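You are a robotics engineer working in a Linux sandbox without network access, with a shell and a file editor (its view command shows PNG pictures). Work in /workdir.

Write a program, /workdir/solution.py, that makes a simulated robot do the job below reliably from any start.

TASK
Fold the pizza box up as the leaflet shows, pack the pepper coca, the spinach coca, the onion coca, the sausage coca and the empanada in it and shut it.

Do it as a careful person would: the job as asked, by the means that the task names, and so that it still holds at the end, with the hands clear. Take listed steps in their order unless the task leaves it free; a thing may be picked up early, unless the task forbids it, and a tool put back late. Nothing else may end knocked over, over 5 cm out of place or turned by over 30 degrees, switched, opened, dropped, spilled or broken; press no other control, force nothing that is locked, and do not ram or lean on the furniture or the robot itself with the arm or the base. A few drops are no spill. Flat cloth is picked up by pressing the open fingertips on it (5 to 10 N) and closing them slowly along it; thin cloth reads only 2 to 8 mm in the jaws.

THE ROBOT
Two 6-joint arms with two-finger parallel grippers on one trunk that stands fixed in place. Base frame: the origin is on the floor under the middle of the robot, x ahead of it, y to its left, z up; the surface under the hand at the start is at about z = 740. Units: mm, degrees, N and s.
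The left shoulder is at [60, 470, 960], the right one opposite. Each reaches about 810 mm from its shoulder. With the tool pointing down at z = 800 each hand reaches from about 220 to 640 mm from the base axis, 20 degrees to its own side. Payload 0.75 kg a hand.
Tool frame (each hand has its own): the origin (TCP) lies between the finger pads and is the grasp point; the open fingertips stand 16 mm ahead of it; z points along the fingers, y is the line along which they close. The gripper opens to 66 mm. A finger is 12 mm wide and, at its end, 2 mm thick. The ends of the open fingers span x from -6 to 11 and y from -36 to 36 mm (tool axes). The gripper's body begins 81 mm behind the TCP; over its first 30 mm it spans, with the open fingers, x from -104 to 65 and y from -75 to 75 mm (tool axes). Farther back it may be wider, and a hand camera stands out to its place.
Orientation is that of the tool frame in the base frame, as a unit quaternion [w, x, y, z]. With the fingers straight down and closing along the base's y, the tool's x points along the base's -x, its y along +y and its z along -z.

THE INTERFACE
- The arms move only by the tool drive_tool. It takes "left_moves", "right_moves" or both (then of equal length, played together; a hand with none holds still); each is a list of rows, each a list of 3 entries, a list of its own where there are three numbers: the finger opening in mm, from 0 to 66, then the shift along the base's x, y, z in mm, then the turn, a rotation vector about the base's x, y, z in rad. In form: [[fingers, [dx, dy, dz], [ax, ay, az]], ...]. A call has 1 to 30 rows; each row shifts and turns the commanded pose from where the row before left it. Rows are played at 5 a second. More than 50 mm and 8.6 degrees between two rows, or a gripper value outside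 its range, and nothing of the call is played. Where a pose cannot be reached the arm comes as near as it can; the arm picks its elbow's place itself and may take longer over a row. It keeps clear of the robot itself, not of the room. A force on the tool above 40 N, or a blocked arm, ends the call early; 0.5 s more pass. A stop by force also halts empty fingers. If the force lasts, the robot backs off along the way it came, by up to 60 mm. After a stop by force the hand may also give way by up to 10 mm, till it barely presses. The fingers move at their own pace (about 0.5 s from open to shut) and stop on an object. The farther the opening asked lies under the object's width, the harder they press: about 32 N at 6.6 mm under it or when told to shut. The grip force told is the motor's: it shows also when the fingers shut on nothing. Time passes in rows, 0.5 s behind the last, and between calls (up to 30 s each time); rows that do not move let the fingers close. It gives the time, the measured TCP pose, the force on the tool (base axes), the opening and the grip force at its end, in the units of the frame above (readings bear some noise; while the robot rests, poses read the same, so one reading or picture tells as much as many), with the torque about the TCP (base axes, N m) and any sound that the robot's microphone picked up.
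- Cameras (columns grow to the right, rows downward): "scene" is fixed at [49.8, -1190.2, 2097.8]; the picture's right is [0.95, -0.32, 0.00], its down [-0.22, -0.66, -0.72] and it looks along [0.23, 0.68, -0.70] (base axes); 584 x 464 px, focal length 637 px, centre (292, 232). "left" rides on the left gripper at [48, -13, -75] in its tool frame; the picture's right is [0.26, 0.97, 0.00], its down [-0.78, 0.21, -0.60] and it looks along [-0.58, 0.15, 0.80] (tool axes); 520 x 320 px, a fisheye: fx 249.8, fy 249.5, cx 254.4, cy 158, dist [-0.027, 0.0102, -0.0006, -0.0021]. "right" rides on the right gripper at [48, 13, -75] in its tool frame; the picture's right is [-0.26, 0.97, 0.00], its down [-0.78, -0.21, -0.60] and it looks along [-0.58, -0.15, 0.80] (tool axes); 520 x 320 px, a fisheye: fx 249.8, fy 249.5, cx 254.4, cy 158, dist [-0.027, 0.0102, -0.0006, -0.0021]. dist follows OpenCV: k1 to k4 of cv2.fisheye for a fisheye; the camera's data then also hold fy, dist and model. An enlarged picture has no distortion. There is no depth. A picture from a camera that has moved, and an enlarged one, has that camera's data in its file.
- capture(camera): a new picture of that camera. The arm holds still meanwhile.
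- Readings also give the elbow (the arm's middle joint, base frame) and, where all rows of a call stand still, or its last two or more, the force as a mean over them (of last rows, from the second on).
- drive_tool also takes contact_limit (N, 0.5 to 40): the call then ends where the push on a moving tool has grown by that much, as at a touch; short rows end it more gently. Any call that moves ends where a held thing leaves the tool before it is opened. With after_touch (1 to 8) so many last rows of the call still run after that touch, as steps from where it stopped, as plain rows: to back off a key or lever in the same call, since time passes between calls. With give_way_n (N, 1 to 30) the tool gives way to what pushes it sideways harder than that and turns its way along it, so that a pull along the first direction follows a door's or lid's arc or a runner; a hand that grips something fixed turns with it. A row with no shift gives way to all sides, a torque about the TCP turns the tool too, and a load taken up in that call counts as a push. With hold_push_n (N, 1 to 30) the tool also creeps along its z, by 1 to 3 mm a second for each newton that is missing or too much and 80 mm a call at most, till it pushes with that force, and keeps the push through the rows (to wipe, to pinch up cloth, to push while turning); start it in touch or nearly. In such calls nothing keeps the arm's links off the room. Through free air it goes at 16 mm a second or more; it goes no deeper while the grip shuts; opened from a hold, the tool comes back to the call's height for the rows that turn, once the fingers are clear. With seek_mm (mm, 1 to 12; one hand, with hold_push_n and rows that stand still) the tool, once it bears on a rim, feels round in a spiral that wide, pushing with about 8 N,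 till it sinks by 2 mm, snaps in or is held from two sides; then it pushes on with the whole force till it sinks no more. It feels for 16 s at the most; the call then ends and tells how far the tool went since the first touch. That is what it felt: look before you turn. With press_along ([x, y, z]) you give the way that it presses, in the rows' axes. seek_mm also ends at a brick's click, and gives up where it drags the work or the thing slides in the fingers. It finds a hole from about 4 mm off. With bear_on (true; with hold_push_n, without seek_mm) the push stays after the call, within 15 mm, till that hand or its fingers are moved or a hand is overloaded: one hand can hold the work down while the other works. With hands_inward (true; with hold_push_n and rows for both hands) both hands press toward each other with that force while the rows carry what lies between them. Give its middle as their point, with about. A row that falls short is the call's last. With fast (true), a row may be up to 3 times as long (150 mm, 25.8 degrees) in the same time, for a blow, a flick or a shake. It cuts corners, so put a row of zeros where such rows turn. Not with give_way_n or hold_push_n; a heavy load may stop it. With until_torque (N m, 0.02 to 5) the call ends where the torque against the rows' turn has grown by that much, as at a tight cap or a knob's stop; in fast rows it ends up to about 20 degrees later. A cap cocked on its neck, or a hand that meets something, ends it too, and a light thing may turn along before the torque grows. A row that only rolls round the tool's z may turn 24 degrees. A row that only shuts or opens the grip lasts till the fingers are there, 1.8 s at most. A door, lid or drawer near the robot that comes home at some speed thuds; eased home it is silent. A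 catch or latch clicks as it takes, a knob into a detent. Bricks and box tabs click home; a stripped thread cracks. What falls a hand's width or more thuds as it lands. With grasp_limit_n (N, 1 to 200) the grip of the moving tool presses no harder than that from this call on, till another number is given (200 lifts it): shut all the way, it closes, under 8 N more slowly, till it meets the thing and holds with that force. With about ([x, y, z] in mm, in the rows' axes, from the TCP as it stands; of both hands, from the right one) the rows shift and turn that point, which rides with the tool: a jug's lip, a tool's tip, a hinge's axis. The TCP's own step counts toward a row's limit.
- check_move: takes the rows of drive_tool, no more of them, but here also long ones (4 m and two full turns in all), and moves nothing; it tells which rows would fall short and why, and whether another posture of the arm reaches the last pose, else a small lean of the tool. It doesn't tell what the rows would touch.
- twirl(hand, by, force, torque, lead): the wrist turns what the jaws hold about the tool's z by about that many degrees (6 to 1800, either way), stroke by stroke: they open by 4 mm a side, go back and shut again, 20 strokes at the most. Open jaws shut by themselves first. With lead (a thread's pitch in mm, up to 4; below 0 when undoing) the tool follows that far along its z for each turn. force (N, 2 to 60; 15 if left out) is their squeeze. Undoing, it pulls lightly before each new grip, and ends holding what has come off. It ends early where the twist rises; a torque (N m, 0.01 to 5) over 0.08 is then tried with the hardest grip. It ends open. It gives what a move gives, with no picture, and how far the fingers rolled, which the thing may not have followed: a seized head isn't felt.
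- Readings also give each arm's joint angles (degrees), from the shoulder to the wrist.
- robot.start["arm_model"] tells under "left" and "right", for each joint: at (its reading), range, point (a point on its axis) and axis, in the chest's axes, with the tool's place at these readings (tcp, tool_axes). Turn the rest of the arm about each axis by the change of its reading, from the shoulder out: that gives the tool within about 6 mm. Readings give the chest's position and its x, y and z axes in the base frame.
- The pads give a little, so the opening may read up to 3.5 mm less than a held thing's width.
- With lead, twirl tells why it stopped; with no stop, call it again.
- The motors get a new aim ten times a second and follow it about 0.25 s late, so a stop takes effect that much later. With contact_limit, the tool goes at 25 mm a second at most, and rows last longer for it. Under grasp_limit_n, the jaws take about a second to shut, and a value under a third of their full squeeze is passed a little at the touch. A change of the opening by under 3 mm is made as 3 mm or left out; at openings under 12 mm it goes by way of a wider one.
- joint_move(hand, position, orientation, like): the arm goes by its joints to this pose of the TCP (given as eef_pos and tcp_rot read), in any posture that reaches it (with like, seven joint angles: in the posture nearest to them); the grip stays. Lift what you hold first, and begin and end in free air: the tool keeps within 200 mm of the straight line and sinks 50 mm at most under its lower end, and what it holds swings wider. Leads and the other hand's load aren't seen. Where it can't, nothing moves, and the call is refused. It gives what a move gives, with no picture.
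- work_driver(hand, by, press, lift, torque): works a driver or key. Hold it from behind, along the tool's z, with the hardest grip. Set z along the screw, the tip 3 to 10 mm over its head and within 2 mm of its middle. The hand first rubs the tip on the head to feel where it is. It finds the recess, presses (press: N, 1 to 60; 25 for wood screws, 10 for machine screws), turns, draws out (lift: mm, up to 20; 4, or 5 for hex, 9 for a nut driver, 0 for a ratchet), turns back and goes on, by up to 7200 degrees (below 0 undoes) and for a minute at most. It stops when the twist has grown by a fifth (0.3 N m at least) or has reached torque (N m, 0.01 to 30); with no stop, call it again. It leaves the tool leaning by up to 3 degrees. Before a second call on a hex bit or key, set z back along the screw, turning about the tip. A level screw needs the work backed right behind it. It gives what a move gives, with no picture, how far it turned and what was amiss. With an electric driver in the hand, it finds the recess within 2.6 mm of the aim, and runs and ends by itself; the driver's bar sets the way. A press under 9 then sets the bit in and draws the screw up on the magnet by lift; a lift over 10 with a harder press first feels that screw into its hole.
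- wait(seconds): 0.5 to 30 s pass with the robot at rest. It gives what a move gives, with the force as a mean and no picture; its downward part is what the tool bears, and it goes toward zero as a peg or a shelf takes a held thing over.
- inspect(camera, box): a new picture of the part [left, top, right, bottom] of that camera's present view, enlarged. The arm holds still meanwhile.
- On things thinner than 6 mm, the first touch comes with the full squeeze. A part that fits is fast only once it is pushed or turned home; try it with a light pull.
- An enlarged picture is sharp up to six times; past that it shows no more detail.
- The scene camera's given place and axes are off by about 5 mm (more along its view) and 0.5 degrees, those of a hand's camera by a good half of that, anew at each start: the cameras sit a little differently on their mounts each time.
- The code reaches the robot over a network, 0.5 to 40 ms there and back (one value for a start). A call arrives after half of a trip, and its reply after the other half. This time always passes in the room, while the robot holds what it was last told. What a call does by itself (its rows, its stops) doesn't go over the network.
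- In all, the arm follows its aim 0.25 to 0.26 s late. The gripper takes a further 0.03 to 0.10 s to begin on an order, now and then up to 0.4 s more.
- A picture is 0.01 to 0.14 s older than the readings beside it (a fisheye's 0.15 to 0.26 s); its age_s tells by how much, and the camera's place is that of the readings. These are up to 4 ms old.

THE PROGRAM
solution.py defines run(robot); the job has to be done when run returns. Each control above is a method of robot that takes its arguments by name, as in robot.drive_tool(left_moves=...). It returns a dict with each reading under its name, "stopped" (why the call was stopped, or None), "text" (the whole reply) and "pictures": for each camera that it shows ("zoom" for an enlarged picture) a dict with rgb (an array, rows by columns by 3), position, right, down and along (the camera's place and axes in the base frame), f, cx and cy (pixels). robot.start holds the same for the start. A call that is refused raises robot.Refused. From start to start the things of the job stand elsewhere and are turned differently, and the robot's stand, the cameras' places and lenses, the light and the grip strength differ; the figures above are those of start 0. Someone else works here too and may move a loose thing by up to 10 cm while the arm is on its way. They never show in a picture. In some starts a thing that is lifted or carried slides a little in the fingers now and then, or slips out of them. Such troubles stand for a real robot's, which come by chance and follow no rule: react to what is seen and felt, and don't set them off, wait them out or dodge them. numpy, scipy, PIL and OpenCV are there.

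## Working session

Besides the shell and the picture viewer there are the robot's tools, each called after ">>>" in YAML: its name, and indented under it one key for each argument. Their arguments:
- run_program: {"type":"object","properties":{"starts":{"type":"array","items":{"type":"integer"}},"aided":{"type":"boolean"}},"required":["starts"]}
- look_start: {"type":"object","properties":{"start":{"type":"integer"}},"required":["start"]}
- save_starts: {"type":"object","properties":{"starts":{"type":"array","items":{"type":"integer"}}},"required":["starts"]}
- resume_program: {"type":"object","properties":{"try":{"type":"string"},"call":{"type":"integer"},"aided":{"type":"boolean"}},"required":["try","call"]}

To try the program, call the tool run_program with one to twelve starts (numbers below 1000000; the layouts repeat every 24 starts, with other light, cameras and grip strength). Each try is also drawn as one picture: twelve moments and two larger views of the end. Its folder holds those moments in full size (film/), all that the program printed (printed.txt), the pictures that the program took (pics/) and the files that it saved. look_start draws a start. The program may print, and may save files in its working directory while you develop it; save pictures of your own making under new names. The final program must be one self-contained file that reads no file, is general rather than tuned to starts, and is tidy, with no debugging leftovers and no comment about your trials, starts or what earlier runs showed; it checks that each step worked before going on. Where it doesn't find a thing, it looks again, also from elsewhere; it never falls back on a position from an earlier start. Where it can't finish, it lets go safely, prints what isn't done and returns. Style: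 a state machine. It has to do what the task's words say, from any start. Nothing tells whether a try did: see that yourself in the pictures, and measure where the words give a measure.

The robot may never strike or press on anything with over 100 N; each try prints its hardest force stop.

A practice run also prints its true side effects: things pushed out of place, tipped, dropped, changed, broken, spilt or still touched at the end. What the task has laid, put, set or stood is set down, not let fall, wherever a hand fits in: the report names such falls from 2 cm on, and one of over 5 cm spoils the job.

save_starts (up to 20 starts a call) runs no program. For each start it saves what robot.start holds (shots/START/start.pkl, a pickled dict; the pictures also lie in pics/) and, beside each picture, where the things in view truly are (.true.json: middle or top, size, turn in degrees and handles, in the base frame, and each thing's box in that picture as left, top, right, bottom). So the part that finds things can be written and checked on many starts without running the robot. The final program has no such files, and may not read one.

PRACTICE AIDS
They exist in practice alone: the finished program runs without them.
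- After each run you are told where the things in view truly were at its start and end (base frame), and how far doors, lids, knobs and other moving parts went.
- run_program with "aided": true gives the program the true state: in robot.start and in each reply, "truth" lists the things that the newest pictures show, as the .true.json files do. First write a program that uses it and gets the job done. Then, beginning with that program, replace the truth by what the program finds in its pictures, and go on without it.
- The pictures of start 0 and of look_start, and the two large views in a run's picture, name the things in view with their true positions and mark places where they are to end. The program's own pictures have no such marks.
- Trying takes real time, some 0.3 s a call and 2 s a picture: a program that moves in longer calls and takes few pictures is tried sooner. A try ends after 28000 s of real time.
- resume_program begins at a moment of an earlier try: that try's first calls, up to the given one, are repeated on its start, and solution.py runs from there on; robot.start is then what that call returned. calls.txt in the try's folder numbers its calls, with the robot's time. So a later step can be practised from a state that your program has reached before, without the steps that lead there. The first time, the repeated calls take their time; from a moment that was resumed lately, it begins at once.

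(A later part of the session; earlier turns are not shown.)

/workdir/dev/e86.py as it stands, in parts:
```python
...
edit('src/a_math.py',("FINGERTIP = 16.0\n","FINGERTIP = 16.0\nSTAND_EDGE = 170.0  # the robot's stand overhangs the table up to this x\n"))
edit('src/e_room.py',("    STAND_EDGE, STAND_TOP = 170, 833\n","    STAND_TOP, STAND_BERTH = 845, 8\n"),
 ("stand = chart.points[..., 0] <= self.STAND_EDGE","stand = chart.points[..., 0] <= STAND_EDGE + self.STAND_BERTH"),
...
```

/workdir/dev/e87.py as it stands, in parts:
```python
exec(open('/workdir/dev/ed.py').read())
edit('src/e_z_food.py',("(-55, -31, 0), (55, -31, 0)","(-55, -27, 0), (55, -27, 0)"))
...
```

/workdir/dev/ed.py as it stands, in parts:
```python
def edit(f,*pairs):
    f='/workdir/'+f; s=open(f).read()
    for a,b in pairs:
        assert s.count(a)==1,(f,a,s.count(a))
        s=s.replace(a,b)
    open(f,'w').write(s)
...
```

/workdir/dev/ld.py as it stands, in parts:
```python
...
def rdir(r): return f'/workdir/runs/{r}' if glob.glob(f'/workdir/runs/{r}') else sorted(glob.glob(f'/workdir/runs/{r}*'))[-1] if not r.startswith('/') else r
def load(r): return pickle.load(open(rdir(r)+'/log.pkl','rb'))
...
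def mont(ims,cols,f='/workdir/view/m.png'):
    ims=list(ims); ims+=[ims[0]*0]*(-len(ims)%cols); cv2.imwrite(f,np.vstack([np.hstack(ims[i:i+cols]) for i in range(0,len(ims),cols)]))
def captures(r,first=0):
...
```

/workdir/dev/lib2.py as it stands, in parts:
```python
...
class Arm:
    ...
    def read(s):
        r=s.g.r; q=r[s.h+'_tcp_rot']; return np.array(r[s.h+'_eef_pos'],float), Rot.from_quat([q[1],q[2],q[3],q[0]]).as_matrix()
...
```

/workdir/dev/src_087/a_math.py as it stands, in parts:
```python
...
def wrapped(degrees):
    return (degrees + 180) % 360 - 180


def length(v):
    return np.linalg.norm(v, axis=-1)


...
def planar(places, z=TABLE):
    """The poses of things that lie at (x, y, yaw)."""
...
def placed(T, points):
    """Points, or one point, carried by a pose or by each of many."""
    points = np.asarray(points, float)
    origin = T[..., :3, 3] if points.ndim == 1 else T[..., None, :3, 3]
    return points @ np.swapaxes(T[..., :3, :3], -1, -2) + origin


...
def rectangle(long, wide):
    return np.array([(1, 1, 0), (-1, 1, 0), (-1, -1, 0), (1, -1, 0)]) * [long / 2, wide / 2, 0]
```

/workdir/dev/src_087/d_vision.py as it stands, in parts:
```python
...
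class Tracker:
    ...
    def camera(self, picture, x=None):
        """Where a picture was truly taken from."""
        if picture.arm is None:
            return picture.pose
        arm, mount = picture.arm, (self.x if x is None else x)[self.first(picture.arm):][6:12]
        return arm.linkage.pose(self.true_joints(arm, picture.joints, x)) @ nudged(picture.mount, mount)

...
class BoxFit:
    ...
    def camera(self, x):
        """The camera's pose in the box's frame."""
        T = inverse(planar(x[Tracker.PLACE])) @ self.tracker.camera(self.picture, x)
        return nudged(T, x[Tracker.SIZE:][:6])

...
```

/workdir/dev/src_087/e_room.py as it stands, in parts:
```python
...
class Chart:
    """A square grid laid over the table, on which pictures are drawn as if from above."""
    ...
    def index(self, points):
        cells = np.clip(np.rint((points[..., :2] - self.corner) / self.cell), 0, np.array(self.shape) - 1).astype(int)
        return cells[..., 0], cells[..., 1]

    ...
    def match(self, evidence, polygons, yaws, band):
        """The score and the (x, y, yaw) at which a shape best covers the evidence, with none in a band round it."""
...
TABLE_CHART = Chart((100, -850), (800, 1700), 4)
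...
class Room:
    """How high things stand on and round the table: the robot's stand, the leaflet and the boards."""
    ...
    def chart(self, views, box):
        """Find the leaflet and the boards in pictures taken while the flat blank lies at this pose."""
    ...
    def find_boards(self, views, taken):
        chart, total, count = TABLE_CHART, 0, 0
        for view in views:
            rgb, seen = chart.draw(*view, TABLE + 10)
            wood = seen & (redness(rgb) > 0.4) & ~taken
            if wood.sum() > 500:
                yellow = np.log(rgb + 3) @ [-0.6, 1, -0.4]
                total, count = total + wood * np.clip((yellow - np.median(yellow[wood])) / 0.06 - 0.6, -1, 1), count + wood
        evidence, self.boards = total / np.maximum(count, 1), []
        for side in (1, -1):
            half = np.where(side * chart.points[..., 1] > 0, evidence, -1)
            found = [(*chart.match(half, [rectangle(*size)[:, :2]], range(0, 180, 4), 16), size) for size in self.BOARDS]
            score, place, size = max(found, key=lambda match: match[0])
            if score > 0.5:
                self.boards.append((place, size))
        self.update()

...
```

```bash
cd /workdir && for a in "087_start33 268 271" "087_start33 296 298" "087_start44 31 33" "087_start45 83 85" "087_start45 197 199" "087_start45 226 228" "087_start24 248 250"; do echo "# $a"; python3 dev/tr.py $a RS,LS | cut -c1-220; done; sed -n 330,532p src/g_skills.py
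```

```text
# 087_start33 268 271
268 hover:1516 t775 box 395 196 156 RS=88 LS=87 |l [104 39 64] miss[0 0 0] ff[0 0 0] F[0 0 3] w30 G0
269 take:1640 t776 box 395 196 156 RS=88 LS=87 |l [103 41 29] miss[0 -1 1] ff[0 0 0] F[-1 0 2] w30 G0
270 take:1641 t777 box 394 197 156 RS=87 LS=87 |l [102 41 28] miss[0 -1 1] ff[0 0 0] F[0 0 8] w2 G33
271 t779 box 404 214 156 RS=87 LS=87 |l [104 45 28] miss[-1 -5 2] ff[0 0 0] F[3 0 7] w2 G33
# 087_start33 296 298
296 take:1640 t869 box 407 213 155 RS=92 LS=87 |l [103 40 30] miss[-1 0 0] ff[0 0 0] F[-1 0 3] w30 G0
297 take:1641 t870 box 406 213 155 RS=91 LS=87 |l [102 40 29] miss[-1 0 0] ff[0 0 0] F[0 0 6] w2 G33
298 t872 box 395 233 155 RS=90 LS=87 |l [104 45 30] miss[-3 -5 0] ff[0 0 0] F[1 1 1] w2 G33
# 087_start44 31 33
33 t64 box 371 193 162 LS=0 |l [-54 -118 5] miss[1 2 -1] ff[-3 -3 -9] F[11 5 17] w66 G0 |r [6 233 4] miss[-2 -3 -1] ff[4 -2 -9] F[-5 10 16] w66 G0
# 087_start45 83 85
85 t134 box 397 17 160 |l [58 -119 4] miss[1 2 0] ff[-4 -2 -9] F[10 3 14] w66 G0 |r [-56 233 4] miss[6 -3 0] ff[-4 -3 -9] F[4 4 8] w66 G0
# 087_start45 197 199
197 take:1640 t555 box 399 18 158 RS=88 LS=97 |l [101 40 30] miss[0 0 0] ff[0 0 0] F[0 1 1] w30 G0
198 take:1641 t556 box 399 18 158 RS=88 LS=97 |l [101 40 29] miss[1 0 0] ff[0 0 0] F[1 0 5] w2 G33
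199 t558 box 371 38 157 RS=88 LS=97 |l [100 41 30] miss[2 -1 0] ff[0 0 0] F[-4 3 4] w2 G33
# 087_start45 226 228
226 take:1640 t656 box 369 38 157 RS=92 LS=88 |l [99 39 32] miss[1 1 -2] ff[0 0 0] F[-1 1 3] w30 G0
227 take:1641 t657 box 370 38 157 RS=92 LS=88 |l [99 38 31] miss[1 2 -1] ff[0 0 0] F[0 -1 6] w2 G33
228 t659 box 395 40 158 RS=92 LS=88 |l [103 41 31] miss[-3 -1 -1] ff[0 0 0] F[6 -3 7] w2 G33
# 087_start24 248 250
248 take:1640 t708 box 393 199 157 RS=88 LS=89 |l [104 40 30] miss[-2 0 0] ff[0 0 0] F[-1 1 3] w30 G0
249 take:1641 t709 box 391 199 156 RS=88 LS=89 |l [103 40 29] miss[-1 0 1] ff[0 0 0] F[-3 1 7] w2 G20
250 t711 box 395 200 163 RS=88 LS=89 |l [104 40 31] miss[-2 0 -1] ff[0 0 0] F[2 -2 2] w2 G19


class Pry(FlapSkill):
    """Start a crease from flat: one fingertip pins the card inside it, the other lifts the free edge."""
    INSIDE, LAST_TILT = 11.3, 38

    def __init__(self, rig, name, angles=None, pressing=30.0):
        super().__init__(rig, name, angles)
        self.pressing, self.gap = pressing, self.span + self.INSIDE
        self.opening = min(self.gap + 5, OPEN)
        self.first_tilt = -bearing(3.8, self.opening)

    def anchor(self):
        return self.hinge - self.out * self.INSIDE + THICKNESS * Z

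    def firm_spots(self):
        return [self.anchor()]

    def outline(self):
        return [self.finger_at(self.anchor(), tilt, width, -1) for tilt, width in ((0, OPEN), (20, self.gap), (40, self.gap - 5))]

    def pinned(self, anchor, tilt, width, squeeze=0.0, force=None):
        return self.step(self.finger_at(anchor, tilt, width, -1), width - squeeze, force)

    def anchored(self):
        """Where the inner fingertip has got to."""
        return self.tip(-self.outer * self.arm.width / 2, 7.5)

    def run(self):
        arm, anchor, tilt, opening, inward = self.arm, self.anchor(), self.first_tilt, self.opening, -2 * self.out
        self.sight(self.finger_at(anchor + 70 * Z, tilt, opening, -1))
        self.hover(self.finger_at(anchor + 10 * Z, tilt, opening, -1), opening)
        self.tracker.loosen(10, 3.5, [self.name], 8)
        arm.move(self.pinned(anchor, tilt, opening), Step(force=-12 * Z), STILL, pace=3, grasp_limit_n=200)
        anchor[2] = self.anchored()[2]
        arm.fix_lag(*(self.pinned(anchor, t, self.gap).pose for t in (tilt, 16)))
        arm.move(self.pinned(anchor, tilt, opening, 0, inward - 20 * Z), self.pinned(anchor, tilt, self.gap, 6), STILL, STILL,
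                 late=True)
        arm.move(self.step(force=inward + arm.push_for(self.pressing)))
        for bent in (3, 9, 14, 18, 22, 26, 31, 37, 44, 52):
            width = arm.width
            slid = self.out * np.clip((self.anchored() - anchor) @ self.out, -2, self.gap - width + 2)
            needed = bearing(self.span * sin(bent) - THICKNESS, self.span * cos(bent) + max(width + 2 - self.span, 0)) + 0.5
            if needed > self.LAST_TILT + 3 or width < self.span - 9:
                break
            tilt, push = min(needed, self.LAST_TILT), inward + arm.push_for(self.pressing - 3 * (bent > 18))
            arm.move(self.pinned(anchor + slid, tilt, width, min(11, 6 + bent / 3), push), spin=4)
            if bent > 3 and arm.reading("grip_force") < 3:
                break
        self.tracker.assume_angle(self.name, max(float(springback(bent)) - 5, self.angles[self.name]), 7)
        arm.move(self.pinned(self.anchored(), tilt, arm.width, 0, -10 * Z), Step(force=-4 * Z))
        arm.fixed_lag = None
        arm.glide(RELAX, *(Step(shifted(arm.aim, rise * Z)) for rise in (5, 12, 22, 40)),
                  self.pinned(self.anchor() + 70 * Z, self.first_tilt, OPEN), pace=25)


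class Press(FlapSkill):
    """Fold a started crease over with the pad of the outer finger, while the other hand holds the box."""
    TILT, WIDTH, FROM_EDGE, MOMENT = -6, 60.0, 14.0, 200.0

    def __init__(self, rig, name, goal=150.0, seconds=0.0, angles=None):
        super().__init__(rig, name, angles)
        self.goal, self.seconds, self.level = goal, seconds, 0.0
        self.start = float(np.clip(self.angles.get(name, 0), 6, 110))
        if name in SIDES:
            spots = np.r_[grid((0, -55, 55), (0, -50, 50)), grid((0,), (115, -115))]
        else:
            spots = grid((0, -45, 45), (250, 215, 285, 180))
        self.helpers = [Hold(rig, spots, angles=angles)]

    def firm_spots(self):
        return [self.hinge - 12 * self.out]

    def contact(self, angle):
        """Where the fingertip is when the card stands at an angle: under its edge at first, then on its back."""
        along, back = self.out * cos(angle) + Z * sin(angle), self.out * sin(angle) - Z * cos(angle)
        edge = self.hinge + (Z + back) * THICKNESS / 2 + self.span * along
        if angle >= 80:
            return edge - self.FROM_EDGE * along
        first = min(self.span * sin(self.start) - 1, self.FROM_EDGE)
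        below = np.interp(angle, (50, 80), (first, self.FROM_EDGE))
        return edge - below * (Z + 0.19 * self.out)

    def at(self, angle, off=0.0):
        return self.finger_at(self.contact(angle) + off + self.level * Z, self.TILT, self.WIDTH, 1)

    def outline(self):
        return [self.at(self.start, 7 * self.out), self.at(70), self.at(self.goal)]

    def push(self, angle, bent):
        """The force on card that is bent so far beyond its rest."""
        strength = self.MOMENT / (self.span - self.FROM_EDGE) * np.clip(bent / 40, 0, 1)
        return strength * (Z * cos(angle) - self.out * sin(angle)) - self.out * np.interp(angle, (45, 80), (3, 0))

    def fingertip(self):
        return self.tip(self.outer * self.WIDTH / 2, 7.5) - self.level * Z

    def find_table(self):
        """Touch the table beside the card's edge, so that the fingertip is sure to pass under it."""
        down = self.at(self.start, 7 * self.out - self.contact(self.start)[2] * Z)
        self.arm.move(self.step(down), Step(force=-9 * Z), STILL, pace=5)
        self.level = float(np.clip(self.fingertip()[2], -4, 4))

    def reached(self):
        inward, up = (self.fingertip() - self.hinge - Z * THICKNESS / 2) @ np.c_[-self.out, Z]
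        return 180 - bearing(up, inward) + np.degrees(THICKNESS / 2 / np.hypot(inward, up))

    def bend_over(self, goal):
        """Push the card over in stages, trimming the push after each so that the fingertip keeps to its way."""
        arm, trim = self.arm, NO_FORCE
        arm.move(RELAX, self.step(self.at(self.start), None, self.push(self.start, 0)), STILL, pace=3)
        stages = [self.start] + [angle for angle in (85, 108, 128, 148) if self.start + 8 < angle < goal - 5] + [goal]
        for first, last in zip(stages, stages[1:]):
            steps = [self.step(self.at(angle), None, self.push(angle, angle - self.start))
                     for angle in np.linspace(first, last, int(abs(last - first) / 6) + 2)[1:]]
            arm.move(*(step._replace(force=step.force + trim) for step in steps), STILL)
            trim = capped(trim + arm.force_to_arrive(2) - arm.drive.force, 5)

    def run(self):
        rig, arm, (holder,) = self.rig, self.arm, self.helpers
        holder.take()
        clear = 7 * self.out + (self.span * sin(self.start) + 10 - self.contact(self.start)[2]) * Z
        self.sight(self.at(self.start, clear + 40 * Z))
        self.start = float(np.clip(rig.angles[self.name], 6, 110))
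        self.hover(self.at(self.start, clear))
        if self.start < 20:
            self.find_table()
        else:
            self.hover(self.at(self.start, 7 * self.out))
        self.tracker.loosen(4, 2, CREASES, 0.5)
        self.tracker.assume_angle(self.name, (self.start + springback(self.goal)) / 2, 30)
        for ear in (name for name in CREASES if PANELS[name].parent == self.name):
            self.tracker.assume_angle(ear, -35, 10)
        aim = min(self.goal, 145) if self.name in SIDES else self.goal
        self.bend_over(aim)
        for _ in range(8):
            lacking = self.goal - self.reached()
            if lacking < 1.5 or length(arm.felt) > 24:
                break
            aim += min(0.8 * lacking, 4)
            arm.move(self.step(self.at(aim)), STILL)
        rig.wait(self.seconds)
        rest = springback(self.goal)
        arm.move(*(self.step(self.at(a), None, self.push(a, a - rest - 10) * (a > rest)) for a in np.linspace(aim, rest, 9)[1:]))
        arm.glide(self.step(self.at(rest, 10 * self.out), None, NO_FORCE), self.step(self.at(rest, 10 * self.out + 70 * Z)), pace=25)
        holder.lift_off()


class Twist(Skill):
    """Fold an ear in: pinch it from above and swing it round its crease, while the other hand holds the box."""
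    WIDTH, SECONDS, SIDE_LEFT_AT = 30.0, 30, 93.0

    def __init__(self, rig, name, goal=168.0, angles=None):
        super().__init__(rig, angles)
        self.name, self.goal = name, goal
        self.panel, self.start = PANELS[name], self.angles.get(name, 0)
        self.depth = np.interp(goal, (155, 168), (20, 13))
        spots = (170, 240, -160) if name in FRONT_EARS else (-130, -160, -50, 230, 275)
        self.helpers = [Hold(rig, grid((0,), spots), angles=angles)]

    def ways(self):
        return [(0, 1), (0, -1)]

    def setup(self, flip):
        self.flip = flip

    def lifted(self, angle):
        """A front ear is lifted over its slot, which would catch it."""
        return np.interp(angle, (100, 118), (self.name in FRONT_EARS, 0))

    def at(self, angle, above=0.0):
        side = self.panel.parent
        up = PANELS[side].out
        spot = self.panel.crease + up * (49.4 - self.depth + above) + self.panel.out * (36 + self.depth / 3)
        leaning_in = np.interp(angle - self.start, (0, 40), (self.angles[side], self.SIDE_LEFT_AT - 4 * self.lifted(angle)))
        return panel_poses({side: leaning_in, self.name: angle})[self.name] @ tip_at(spot, attitude(-up, Z * self.flip))

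    def outline(self):
        return [self.at(angle) for angle in np.linspace(self.start, self.goal, 5)]

    def swing(self, first, last, count):
        """A light push inward keeps the side from being bent back meanwhile."""
        out = PANELS[self.panel.parent].out
        return [self.step(self.at(angle), None, (3 * self.lifted(angle) - 2) * (angle > 60) * out)
                for angle in np.linspace(first, last, count)[1:]]

    def run(self):
        rig, arm, (holder,) = self.rig, self.arm, self.helpers
        holder.take()
        self.sight(self.at(self.start, 75), 40)
        self.angles, self.start = rig.angles, rig.angles[self.name]
        self.hover(self.at(self.start, self.depth + 12), self.WIDTH)
        rest = 86 if self.name in FRONT_EARS else 98
        self.tracker.loosen(4, 2, [self.name], 8)
        arm.move(self.step(self.at(self.start)), pace=10)
        arm.move(Step(width=0), STILL, grasp_limit_n=200)
        self.tracker.assume_angles({self.panel.parent: (90.5, 2.4), self.name: (65, 22)})
        arm.move(*self.swing(self.start, self.goal, 26), STILL, spin=8)
        rig.wait(self.SECONDS)
        arm.move(*self.swing(self.goal, rest, 11), spin=8)
        self.tracker.assume_angle(self.name, rest, 15)
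        arm.glide(Step(None, 22, NO_FORCE), STILL, self.step(self.at(rest, 35)), self.step(self.at(rest, 90), 40), pace=30)
        holder.lift_off()
```

```bash
cd /workdir && cat > dev/q17.py <<'E'
exec(open('/workdir/dev/ld.py').read())
for r in sys.argv[1:]:
    r=r.split('/')[-1]; M=pickle.load(open(rdir(r)+'/marks.pkl','rb')); m=M[sorted(M)[1]][1]; T=m['T']
    out=[]
    for n,t in T.items():
        if 'board' in n:
            c=np.r_[t['centre'][:2],t['yaw']]; B=m['room']['boards']
            b=min(B,key=lambda b:length(b[0][:2]-c[:2])) if B else None
            d=b[0]-c; d[2]=wrapped(2*d[2])/2
            out.append(f"{c.round().astype(int)} {t['size'][:2]} est {b[1]} d{d.round().astype(int)}")
    print(r,' | '.join(out))
E
python3 dev/q17.py runs/087* runs/086* | sed 's/  */ /g' | cut -c1-190
```

```text
087_start24 [437 509 -57] [100.0, 265.0] est (180, 100) d[39 17 89]Traceback (most recent call last):
  File "/workdir/dev/q17.py", line 9, in <module>
    d=b[0]-c; d[2]=wrapped(2*d[2])/2
      ~^^^
TypeError: 'NoneType' object is not subscriptable
```

```bash
cd /workdir && sed -i 's/m=M\[sorted(M)\[1\]\]\[1\]; T=m\[.T.\]/m=M[sorted(M)[3]][1]; T={t["name"]:t for t in json.load(open(f"\/workdir\/shots\/{int(r.split(chr(116))[-1])%24}\/pics\/000_scene.true.json"))["things"]}/; s/d=b\[0\]-c; d\[2\]=wrapped(2\*d\[2\])\/2/if b is None: out.append("none"); continue\n            d=b[0]-c; d[2]=wrapped(2*d[2]+180)\/2/' dev/q17.py && python3 dev/q17.py runs/087* runs/086* | sed 's/  */ /g;s/\.0//g;s/\[ /[/g' | cut -c1-190
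```

```text
087_start24 
087_start25 [363 348 -87] [100, 265] est (180, 100) d[41 -2 1]
087_start28 
087_start29 
087_start33 
087_start35 
087_start37 
087_start39 [397 458 103] [100, 265] est (180, 100) d[-41 -16 -1]
087_start40 [381 441 -158] [100, 265] est (180, 100) d[11 -39 0]
087_start44 [332 538 -16] [100, 265] est (180, 100) d[8 36 -2]
087_start45 
087_start46 
086_start26 
086_start27 
086_start31 
086_start32 
086_start36 
086_start37 
086_start38 
086_start41 [454 487 52] [100, 265] est (180, 100) d[-34 23 -2]
086_start43 
086_start44 [332 538 -16] [100, 265] est (180, 100) d[12 40 -2]
086_start46 
086_start47 
```

```bash
cd /workdir && cat > dev/q17.py <<'E'
exec(open('/workdir/dev/ld.py').read())
for r in sys.argv[1:]:
    r=r.split('/')[-1]; M=pickle.load(open(rdir(r)+'/marks.pkl','rb')); m=[M[k][1] for k in sorted(M) if M[k][0]=='fold_sides'][0]; T=m['T']
    out=[]
    for n,t in T.items():
        if 'board' in n:
            c=np.r_[t['centre'][:2],t['yaw']]; B=m['room']['boards']
            b=min(B,key=lambda b:length(b[0][:2]-c[:2])) if B else None
            if b is None: out.append('none'); continue
            d=b[0]-c; d[2]=wrapped(2*d[2]+180)/2
            out.append(f"{n} {c.round().astype(int)} {t['size'][1]} est {b[1][0]} d{d.round().astype(int)}")
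    print(r,' | '.join(out))
E
python3 dev/q17.py runs/087* runs/086* | sed 's/  */ /g;s/\.0//g;s/\[ /[/g' | cut -c1-190
```

```text
087_start24 serving board [437 509 -57] 265 est 180 d[39 17 -1]
087_start25 serving board [427 -407 130] 180 est 180 d[-11 -3 -4]
087_start28 serving board [395 426 154] 265 est 180 d[-19 -40 0]
087_start29 serving board [533 -439 -52] 180 est 180 d[-1 1 2]
087_start33 serving board [456 530 20] 265 est 180 d[-12 36 -2]
087_start35 serving board [618 383 16] 265 est 180 d[-10 31 -2]
087_start37 serving board [488 -331 106] 180 est 180 d[0 9 0]
087_start39 serving board [397 458 103] 265 est 180 d[-41 -16 -1]
087_start40 serving board [386 -480 -161] 180 est 180 d[-2 6 -1]
087_start44 serving board [332 538 -16] 265 est 180 d[8 36 -2]
087_start45 serving board [473 328 -60] 265 est 180 d[35 14 -2]
087_start46 serving board [522 283 61] 265 est 180 d[-42 19 1]
086_start26 serving board [605 374 -160] 265 est 180 d[7 -32 2]
086_start27 serving board [438 370 132] 265 est 265 d[2 -4 -2]
086_start31 serving board [484 512 171] 265 est 180 d[-16 -34 3]
086_start32 serving board [453 368 -178] 265 est 180 d[-9 -42 0]
086_start36 serving board [669 -438 176] 180 est 180 d[-9 0 -2]
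086_start37 serving board [488 -331 106] 180 est 180 d[-4 5 0]
086_start38 serving board [605 390 -41] 265 est 180 d[27 28 -1]
086_start41 serving board [454 487 52] 265 est 180 d[-34 23 -2]
086_start43 serving board [628 392 -120] 265 est 180 d[24 -22 2]
086_start44 serving board [332 538 -16] 265 est 180 d[12 40 -2]
086_start46 serving board [522 283 61] 265 est 180 d[-42 19 1]
086_start47 serving board [394 436 36] 265 est 180 d[-30 30 -2]
```

```bash
cd /workdir && cat > dev/q18.py <<'E'
exec(open('/workdir/dev/ld.py').read())
ims=[]
for r in sys.argv[1:]:
    r=r.split('/')[-1]; M=pickle.load(open(rdir(r)+'/marks.pkl','rb')); m=[M[k][1] for k in sorted(M) if M[k][0]=='fold_sides'][0]; T=m['T']
    views=[]
    for l,p,cam,rig in islice(captures(r),8):
        rig.tracker.x=m['x'].copy(); views.append((p,rig.tracker.camera(p)))
    S=[]; match=Chart.match
    def m2(s,ev,*a):
        o=match(s,ev,*a); S.append(o); global EV; EV=ev if len(S)==1 else np.maximum(EV,ev); return o
    Chart.match=m2; room=Room(); room.chart(views,planar(m['x'][36:39])); Chart.match=match
    t=T['serving board']; c=np.r_[t['centre'][:2],t['yaw']]; b=min(room.boards,key=lambda b:length(b[0][:2]-c[:2])); d=b[0]-c; d[2]=wrapped(2*d[2]+180)/2
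    print(r,np.round([s[0] for s in S],2).tolist(),[b[1][0] for b in room.boards],t['size'][1],d.round())
    im=cv2.cvtColor(np.uint8((EV+1)*127),cv2.COLOR_GRAY2BGR)
    for p,s in room.boards: cv2.polylines(im,[np.int32(np.c_[TABLE_CHART.index(placed(planar(p),rectangle(*s)))][:,::-1])],True,(0,0,255))
    ims.append(im[::-1,::-1])
mont(ims[:12],3)
E
python3 - <<'E'
exec(open('/workdir/dev/ed.py').read())
edit('src/e_room.py',("score, place, size = max(found, key=lambda match: match[0])","score, place, size = max(found, key=lambda match: match[0] * np.sqrt(match[2][0]))"))
E
python3 dev/q18.py runs/087* runs/086* | sed 's/  */ /g;s/\[ /[/g' | cut -c1-190
```

```text
087_start24 [0.800000011920929, 0.8700000047683716, 0.6499999761581421, 0.8399999737739563] [265, 180] 265.0 [7. -3. -1.]
087_start25 [0.6700000166893005, 0.6499999761581421, 0.47999998927116394, 0.7200000286102295] [265, 180] 180.0 [-11. -3. 0.]
087_start28 [0.7200000286102295, 0.7400000095367432, 0.5299999713897705, 0.75] [265, 180] 265.0 [-3. -4. 0.]
087_start29 [0.7300000190734863, 0.7400000095367432, 0.550000011920929, 0.7599999904632568] [265, 180] 180.0 [-1. 1. 2.]
087_start33 [0.7200000286102295, 0.7799999713897705, 0.5600000023841858, 0.7900000214576721] [265, 180] 265.0 [4. 0. -2.]
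087_start35 [0.6000000238418579, 0.6700000166893005, 0.44999998807907104, 0.6399999856948853] [265, 180] 265.0 [2. -5. -2.]
087_start37 [0.6700000166893005, 0.6899999976158142, 0.5199999809265137, 0.7300000190734863] [265, 180] 180.0 [-4. 9. 0.]
087_start39 [0.6399999856948853, 0.6700000166893005, 0.44999998807907104, 0.6299999952316284] [265, 180] 265.0 [3. -8. -1.]
087_start40 [0.7300000190734863, 0.75, 0.6700000166893005, 0.8500000238418579] [265, 180] 180.0 [2. 6. -1.]
087_start44 [0.7799999713897705, 0.8500000238418579, 0.47999998927116394, 0.6600000262260437] [265, 180] 265.0 [0. -4. -2.]
087_start45 [0.7099999785423279, 0.8399999737739563, 0.550000011920929, 0.7799999713897705] [265, 180] 265.0 [-1. -2. -2.]
087_start46 [0.6899999976158142, 0.7400000095367432, 0.4399999976158142, 0.6600000262260437] [265, 180] 265.0 [-6. -1. 1.]
086_start26 [0.7900000214576721, 0.8399999737739563, 0.5400000214576721, 0.6499999761581421] [265, 180] 265.0 [-9. 4. 2.]
086_start27 [0.8899999856948853, 0.8600000143051147, 0.6299999952316284, 0.9100000262260437] [265, 180] 265.0 [2. -4. -2.]
086_start31 [0.699999988079071, 0.7099999785423279, 0.5, 0.6800000071525574] [265, 180] 265.0 [-8. 6. 3.]
086_start32 [0.75, 0.7900000214576721, 0.5099999904632568, 0.6700000166893005] [265, 180] 265.0 [-9. -2. 0.]
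086_start36 [0.6600000262260437, 0.6499999761581421, 0.44999998807907104, 0.6200000047683716] [265, 180] 180.0 [-9. 0. 2.]
086_start37 [0.6800000071525574, 0.6800000071525574, 0.5199999809265137, 0.7400000095367432] [265, 180] 180.0 [-4. 5. 0.]
086_start38 [0.6600000262260437, 0.7900000214576721, 0.49000000953674316, 0.6800000071525574] [265, 180] 265.0 [-1. 0. -1.]
086_start41 [0.699999988079071, 0.699999988079071, 0.5400000214576721, 0.7400000095367432] [265, 180] 265.0 [2. -5. 2.]
086_start43 [0.7799999713897705, 0.8100000023841858, 0.5799999833106995, 0.8500000238418579] [265, 180] 265.0 [-12. -2. 2.]
086_start44 [0.7799999713897705, 0.8500000238418579, 0.47999998927116394, 0.6399999856948853] [265, 180] 265.0 [0. -4. -2.]
086_start46 [0.6899999976158142, 0.7300000190734863, 0.4399999976158142, 0.6600000262260437] [265, 180] 265.0 [-2. -5. 1.]
086_start47 [0.6899999976158142, 0.7200000286102295, 0.5299999713897705, 0.6899999976158142] [265, 180] 265.0 [-6. -2. -2.]
```

View /workdir/view/m.png

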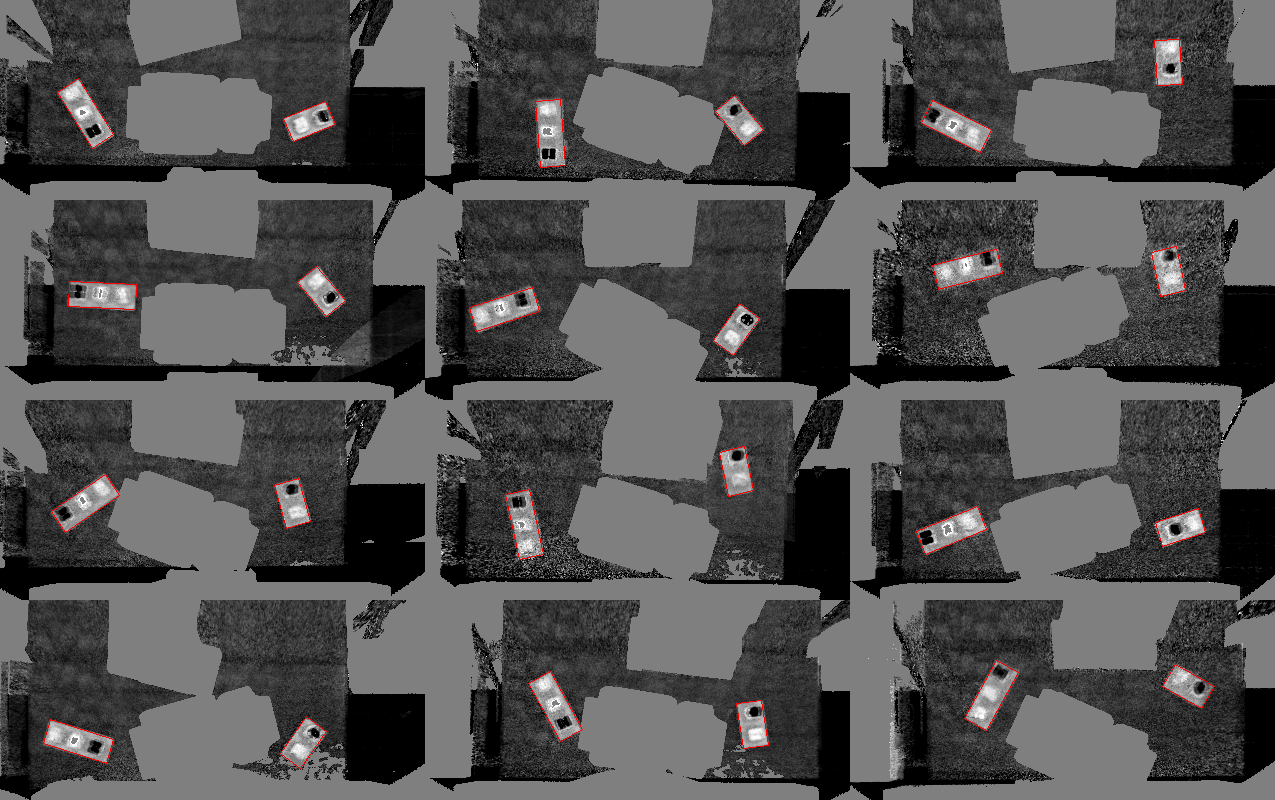

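```bash
cd /workdir && cat dev/fake.py; cat src/c_arm.py
```

```text
"offline dry run: ideal arms, no pictures; creases follow the priors"
import sys,pickle,time; st=int(sys.argv[1]); src=open('/workdir/solution.py').read(); exec(src)
import json,os; os.chdir('/tmp'); T={}
for c in ('scene','left','right'):
    for t in json.load(open(f'/workdir/shots/{st}/pics/000_{c}.true.json'))['things']: T[t['name']]=t
class Fake:
    class Refused(Exception): pass
    def __init__(s): s.start=pickle.load(open(f'/workdir/shots/{st}/start.pkl','rb')); s.r={k:v for k,v in s.start.items() if k!='pictures'}
    def drive_tool(s,**kw):
        r=dict(s.r)
        for h in('left','right'):
            rows=kw.get(h+'_moves')
            if not rows: continue
            assert len(rows)<=30; p=np.array(r[h+'_eef_pos']); R=Rotation.from_quat(np.roll(r[h+'_tcp_rot'],-1))
            for w,d,a in rows: assert 0<=w<=66 and length(d)<50 and length(a)<.15; p=p+d; R=Rotation.from_rotvec(a)*R
            r[h+'_eef_pos']=p; r[h+'_tcp_rot']=np.roll(R.as_quat(),1); r[h+'_width']=max(w,3); r[h+'_grip_force']=10; r[h+'_contact_force']=[0,0,30]; r['time']+=len(rows)/5
        s.r=r; return r
    def wait(s,seconds): return s.r
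JOINT_STIFFNESS*=1e4; JOINT_FRICTION*=0
def survey(s):
    b=T['pizza box']; s.tracker.assume_place([*b['centre'][:2],b['yaw']],1,.1); p=Picture(s.rig.robot.start['pictures']['scene']); s.rig.room.chart([(p,p.pose)],s.rig.box); s.rig.room.boards=[]
    for names,size in ((('pepper coca','spinach coca','onion coca'),(265,100)),(('sausage coca','empanada'),(180,100))):
        F=[np.array(T[n]['centre']) for n in names if n in T]
        if len(F)==len(names): d=F[-1]-F[0]; s.rig.room.boards.append((np.r_[np.mean(F,0)[:2],bearing(d[1],d[0])],size))
    s.rig.room.update(); return 'fold_sides'
Job.survey=survey
def look(s,arm):
    s.tracker.P[36:,36:]=np.eye(17)*.01; s.tracker.guesses=(); return True
Rig.look=look
def after(cls,f):
    old=cls.run
    def run(s):
        say(cls.__name__,getattr(s,'name',''),s.arm.name,round(float(s.rig.comfort(s.arm,s.rig.box@np.array(s.outline()))),1)) if V else 0; old(s)
        for n,a in f(s).items(): s.tracker.assume_angle(n,a,.1)
    cls.run=run
V=len(sys.argv)>2
after(Pry,lambda s:{s.name:17}); after(Press,lambda s:{s.name:springback(s.goal)+7*(s.seconds>0),**{e:-40 for e in CREASES if PANELS[e].parent==s.name}}); after(Twist,lambda s:{s.name:86 if 'front' in s.name else 98})
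after(Front,lambda s:setattr(s.rig,'clicks',2) or {'front wall':90,'wall top':80,'inner wall':99}); after(RaiseLid,lambda s:{}); after(Grip,lambda s:{}); after(Shut,lambda s:{'back wall':89,'lid':92})
if os.path.exists('/workdir/dev/fake2.py'): exec(open('/workdir/dev/fake2.py').read())
_p=print; print=lambda *a:0; run(Fake()); last=None; out=[]
for l in _TXT:
    w=l.split()
    if V: _p(l)
    elif '>' in w[1] and 'CRASH' not in l:
        if w[2:5]!=last: out.append(f"{w[1].split('>')[0].replace('fold_','')}({','.join(w[2:5])})"); last=w[2:5]
    elif not V: out.append(l.strip().split('\n')[-1][-100:])
_p(st,*out)


# ---------------------------------------------------------------- the arms

UPPER_ARM, FOREARM, HAND, ELBOW_CRANK = 305.86, 300.0, 199.7, 11.236
WRIST_REACH = 592.0
JOINT_FRICTION = np.array([0.1, 0.68, 0.3, 0.2, 0.28, 0.2])
JOINT_STIFFNESS = np.array([900, 5000, 4000, 200, 1300, 180.0])
OPEN = 66.0
DOWN = np.diag([-1.0, 1.0, -1.0])

Step = namedtuple("Step", "pose width force", defaults=(None, None, None))
Drive = namedtuple("Drive", "command aim lag width force")
STILL = Step()
RELAX = Step(force=NO_FORCE)


def block_points(*spans, spacing=14):
    points = grid(*[np.linspace(a, b, int((b - a) / spacing) + 2) for a, b in spans])
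    return points[((points == points.min(0)) | (points == points.max(0))).any(1)]


@lru_cache
def finger_points(width, side):
    """One wedge-shaped finger, in the tool's frame."""
    points = []
    for depth in np.linspace(0, 97, 14):
        taper = min(depth, 60) * 0.36
        for x, y in product(np.linspace(-4 - taper, 8 + taper, 4), (max(0, depth - 25) * 0.1, 2 + taper)):
            points.append((x, side * (width / 2 + y), FINGERTIP - depth))
    return np.array(points)


HAND_BLOCKS = [block_points((-22, 22), (-75, 75), (-111, -81)), block_points((36, 62), (-25, 25), (-88, -63)),
               block_points((-104, -40), (-21, 21), (-150, -95)), block_points((-35, 33), (-28, 28), (-215, -81))]
FOREARM_POINTS = np.array([(along, 32 * cos(a), 32 * sin(a)) for along in range(0, 320, 24) for a in range(0, 360, 45)])
HAND_CORNERS = np.vstack([grid((-22, 22), (-75, 75), (-111, -81)), grid((-104, -40), (-21, 21), (-150, -95)),
                          grid((62,), (-25, 25), (-88, -63)), grid((0,), (0,), (-215,))])
FINGER_CORNERS = np.vstack([grid((2.5,), (-35, 35), (FINGERTIP,)), grid((-15, 19), (-46, 46), (-14,)),
                            grid((-26, 30), (-57, 57), (-44,))])


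def hand_parts(T, width):
    return [placed(T, part) for part in (finger_points(width, 1), finger_points(width, -1), *HAND_BLOCKS)]


class Linkage:
    """The kinematics of one arm: yaw, shoulder and elbow, then a roll, pitch, roll wrist."""

    def __init__(self, shoulder):
        self.shoulder = np.array(shoulder, float)

    def forward(self, q):
        """The tool's pose, and the points and axes of the joints."""
        upper = turn(Z, q[0]) @ turn(Y, q[1] + ELBOW_CRANK)
        fore = upper @ turn(Y, q[2] - ELBOW_CRANK)
        rolled = fore @ turn(Z, q[3])
        R = rolled @ turn(Y, q[4]) @ turn(Z, q[5])
        elbow = self.shoulder + UPPER_ARM * upper[:, 2]
        wrist = elbow + FOREARM * fore[:, 2]
        return (pose(wrist + HAND * R[:, 2], R), np.array([self.shoulder, self.shoulder, elbow, wrist, wrist, wrist]),
                np.array([Z, upper[:, 1], upper[:, 1], fore[:, 2], rolled[:, 1], R[:, 2]]))

    def pose(self, q):
        return self.forward(q)[0]

    def tip_jacobian(self, q):
        """The fingertips' shift for each radian of each joint."""
        T, points, axes = self.forward(q)
        return np.cross(axes, placed(T, Z * FINGERTIP) - points).T

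    def joints(self, T, least_bend=0.0):
        """The joint angles for a pose, or for each of many. Out of reach, the elbow is as straight as it may be."""
        wrist = T[..., :3, 3] - HAND * T[..., :3, 2] - self.shoulder
        out, up = length(wrist[..., :2]), wrist[..., 2]
        stretch = (out ** 2 + up ** 2 - UPPER_ARM ** 2 - FOREARM ** 2) / (2 * UPPER_ARM * FOREARM)
        bend = np.degrees(np.arccos(np.clip(stretch, -1, cos(least_bend))))
        yaw = bearing(wrist[..., 1], wrist[..., 0])
        tilt = bearing(out, up) - bearing(FOREARM * sin(bend), UPPER_ARM + FOREARM * cos(bend))
        c, s, cy, sy = (v[..., None] for v in (cos(tilt + bend), sin(tilt + bend), cos(yaw), sin(yaw)))
        ahead, y = cy * T[..., 0, :3] + sy * T[..., 1, :3], cy * T[..., 1, :3] - sy * T[..., 0, :3]
        x, z = c * ahead - s * T[..., 2, :3], s * ahead + c * T[..., 2, :3]
        pitch = np.degrees(np.arccos(np.clip(z[..., 2], -1, 1)))
        return np.stack([yaw, tilt - ELBOW_CRANK, bend + ELBOW_CRANK, bearing(y[..., 2], x[..., 2]), pitch,
                         bearing(z[..., 1], -z[..., 0])], -1)

    def joints_near(self, T, near):
        q = self.joints(T, 13)
        both = near + wrapped(np.array([q, q * [1, 1, 1, 1, -1, 1] + [0, 0, 0, 180, 0, 180]]) - near)
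        return both[abs(both - near).sum(1).argmin()]

    def parts(self, T, width):
        """Points on the fingers, the hand and the forearm, for a pose or for each of many."""
        q = self.joints(T)
        heading, tilt = planar(q[..., :1] * Z)[..., :3, :3], q[..., 1:2] + ELBOW_CRANK
        elbow = self.shoulder + UPPER_ARM * (heading[..., 0] * sin(tilt) + Z * cos(tilt))
        along = unit(placed(T, -HAND * Z) - elbow)
        axes = np.stack([along, heading[..., 1], np.cross(along, heading[..., 1])], -2)
        return hand_parts(T, width) + [elbow[..., None, :] + FOREARM_POINTS @ axes]


class Arm:
    """One soft arm. Poses given to it are true ones: it allows for its offsets, friction and give."""

    def __init__(self, rig, name):
        self.rig, self.name = rig, name
        self.side = 1 if name == "left" else -1
        self.linkage = Linkage((60, 470 * self.side, 960))
        self.parking = pose((290, 450 * self.side, 990), DOWN)
        self.usual_joints = np.array([-45 * self.side, 25, 85, 0, 65, 0])
        self.drive = Drive(self.read_pose(), self.read_joints(), np.zeros(6), self.width, NO_FORCE)
        self.bias = np.zeros(6)
        self.fixed_lag = None
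        self.holding = False

    def reading(self, what):
        return self.rig.reply[f"{self.name}_{what}"]

    def read_pose(self):
        return pose(self.reading("eef_pos"), Rotation.from_quat(np.roll(self.reading("tcp_rot"), -1)).as_matrix())

    def read_joints(self):
        return self.linkage.joints(self.read_pose())

    @property
    def width(self):
        return float(np.clip(self.reading("width"), 0, OPEN))

    @property
    def felt(self):
        return np.array(self.reading("contact_force"))

    def true(self, q):
        return self.rig.tracker.true_joints(self, q)

    def motor(self, q):
        return self.rig.tracker.motor_joints(self, q)

    @property
    def pose(self):
        return self.linkage.pose(self.true(self.read_joints()))

    @property
    def aim(self):
        return self.linkage.pose(self.true(self.drive.aim))

    @property
    def other(self):
        return self.rig.arms[self is self.rig.arms[0]]

    def outward(self, point):
        return unit((point - self.linkage.shoulder) * [1, 1, 0])

    def natural(self, point, tipped=0.0):
        """The rotation in which the arm reaches for a point with its wrist unrolled."""
        return leaning(self.outward(point), tipped)

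    def cloud(self, paths, width=OPEN):
        """The room that the arm takes along a path of poses, or along each of many."""
        points = np.concatenate(self.linkage.parts(np.asarray(paths), width), -2)
        return points.reshape(points.shape[:-3] + (-1, 3))

    def ease(self, paths):
        """How far the joints stay from their limits along each path of poses; below 0 it cannot be played."""
        q = self.motor(self.linkage.joints(paths))
        rolls = abs(np.unwrap(q[..., [3, 5]], period=360, axis=-2)).max(-1)
        return np.min([(67 - q[..., 1]) / 5, (q[..., 2] - 27) / 18, (150 - q[..., 2]) / 8, (q[..., 4] - 14) / 8,
                       (120 - q[..., 4]) / 5, (165 - rolls) / 10], axis=(0, -1))

    def miss(self):
        """How far the fingertips are from where they should be."""
        return placed(self.aim, Z * FINGERTIP) - placed(self.pose, Z * FINGERTIP)

    def force_to_arrive(self, axes=3, most=14.0):
        """The push that makes up for that miss; with two axes, only its level part."""
        J = self.linkage.tip_jacobian(self.read_joints())[:axes]
        give = np.radians(J / JOINT_STIFFNESS) @ J.T + 0.15 * np.eye(axes)
        force = self.drive.force.copy()
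        force[:axes] = capped(force[:axes] + 0.85 * np.linalg.solve(give, self.miss()[:axes]), most)
        return force

    def push_for(self, reading, most=34.0):
        """The downward push that brings the force read to about so much."""
        lacking = np.sqrt(max(reading ** 2 - self.felt[:2] @ self.felt[:2], 100)) - self.felt[2]
        return -Z * np.clip(-self.drive.force[2] + np.clip(0.8 * lacking, -8, 12), 0, most)

    def fix_lag(self, start, end):
        """Keep the allowance for friction steady through a move in touch, so that the push does not jump."""
        self.fixed_lag = 0.85 * np.clip(wrapped(self.linkage.joints(end) - self.linkage.joints(start)), -1, 1)

    def plan(self, steps, pace, spin):
        """The drive's state after each row on the way through these steps."""
        _, q, lag, width, force = self.drive
        here, states = self.aim, []
        for step in steps:
            goal = here if step.pose is None else step.pose
            push = force if step.force is None else step.force
            width = width if step.width is None else float(np.clip(step.width, 0, OPEN))
            way = difference(goal, here)
            count = int(np.ceil(max(length(way[:3]) / pace, length(way[3:]) / spin, length(push - force) / 5, 1) - 1e-6))
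            for share in np.arange(1, count + 1) / count:
                last, q = q, self.motor(self.linkage.joints_near(nudged(here, way * share), self.true(q)))
                lag = np.clip(lag + (q - last) / 0.06, -1, 1) if self.fixed_lag is None else self.fixed_lag
                now = force + (push - force) * share
                lead = JOINT_FRICTION * lag + now @ self.linkage.tip_jacobian(q) / JOINT_STIFFNESS
                states.append(Drive(nudged(self.linkage.pose(q + lead), self.bias), q, lag, width, now))
            here, force = goal, push
        return states

    def learn_bias(self):
        """In free air: take in how far from its command the arm has come to rest."""
        q = self.read_joints()
        rest = self.linkage.pose(q + JOINT_FRICTION * self.drive.lag)
        self.drive, self.bias = self.drive._replace(aim=q), difference(self.drive.command, rest)
        if length(self.bias[3:]) > 6:
            self.drive, self.bias = self.drive._replace(command=rest), np.zeros(6)

    def take_stop(self):
        """After a stop the command lies where the tool has got to."""
        here = self.read_pose()
        self.drive = Drive(here, self.linkage.joints(nudged(here, -self.bias)), np.zeros(6), self.drive.width, NO_FORCE)
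        self.fixed_lag = None

    def take_shortfall(self):
        lead = difference(self.drive.command, self.linkage.pose(self.drive.aim))
        self.drive = self.drive._replace(command=nudged(self.read_pose(), lead), aim=self.read_joints())

    def within_reach(self, T):
        """A pose, drawn in toward the shoulder as far as it takes."""
        wrist = placed(T, -HAND * Z) - self.linkage.shoulder
        beyond = length(wrist[:2]) - np.sqrt(max(WRIST_REACH ** 2 - wrist[2] ** 2, 0))
        return shifted(T, -max(beyond, 0) * unit(wrist * [1, 1, 0]))

    def route(self, goal, width=None, height=0.0):
        """Steps that rise, cross over while the joints turn the way their ranges allow, and come down."""
        start = self.aim
        q0, q1 = self.true(self.drive.aim), self.linkage.joints(goal)
        level = max(start[2, 3], goal[2, 3], height)
        shares = np.linspace(0, 1, int(abs(q1 - q0).max() / 20) + 2)[0 if level > start[2, 3] + 3 else 1:]
        places = [np.r_[start[:2, 3] + (goal - start)[:2, 3] * share, level] for share in shares]
        poses = [pose(place, self.linkage.pose(q0 + (q1 - q0) * share)[:3, :3]) for place, share in zip(places, shares)]
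        return [Step(self.within_reach(T), width if share else None) for T, share in zip(poses, shares)] + [Step(goal, width)]

    def move(self, *steps, **options):
        self.rig.move({self: steps}, **options)

    def glide(self, *steps, pace=45):
        self.move(*steps, pace=pace, spin=8, free=True)
```

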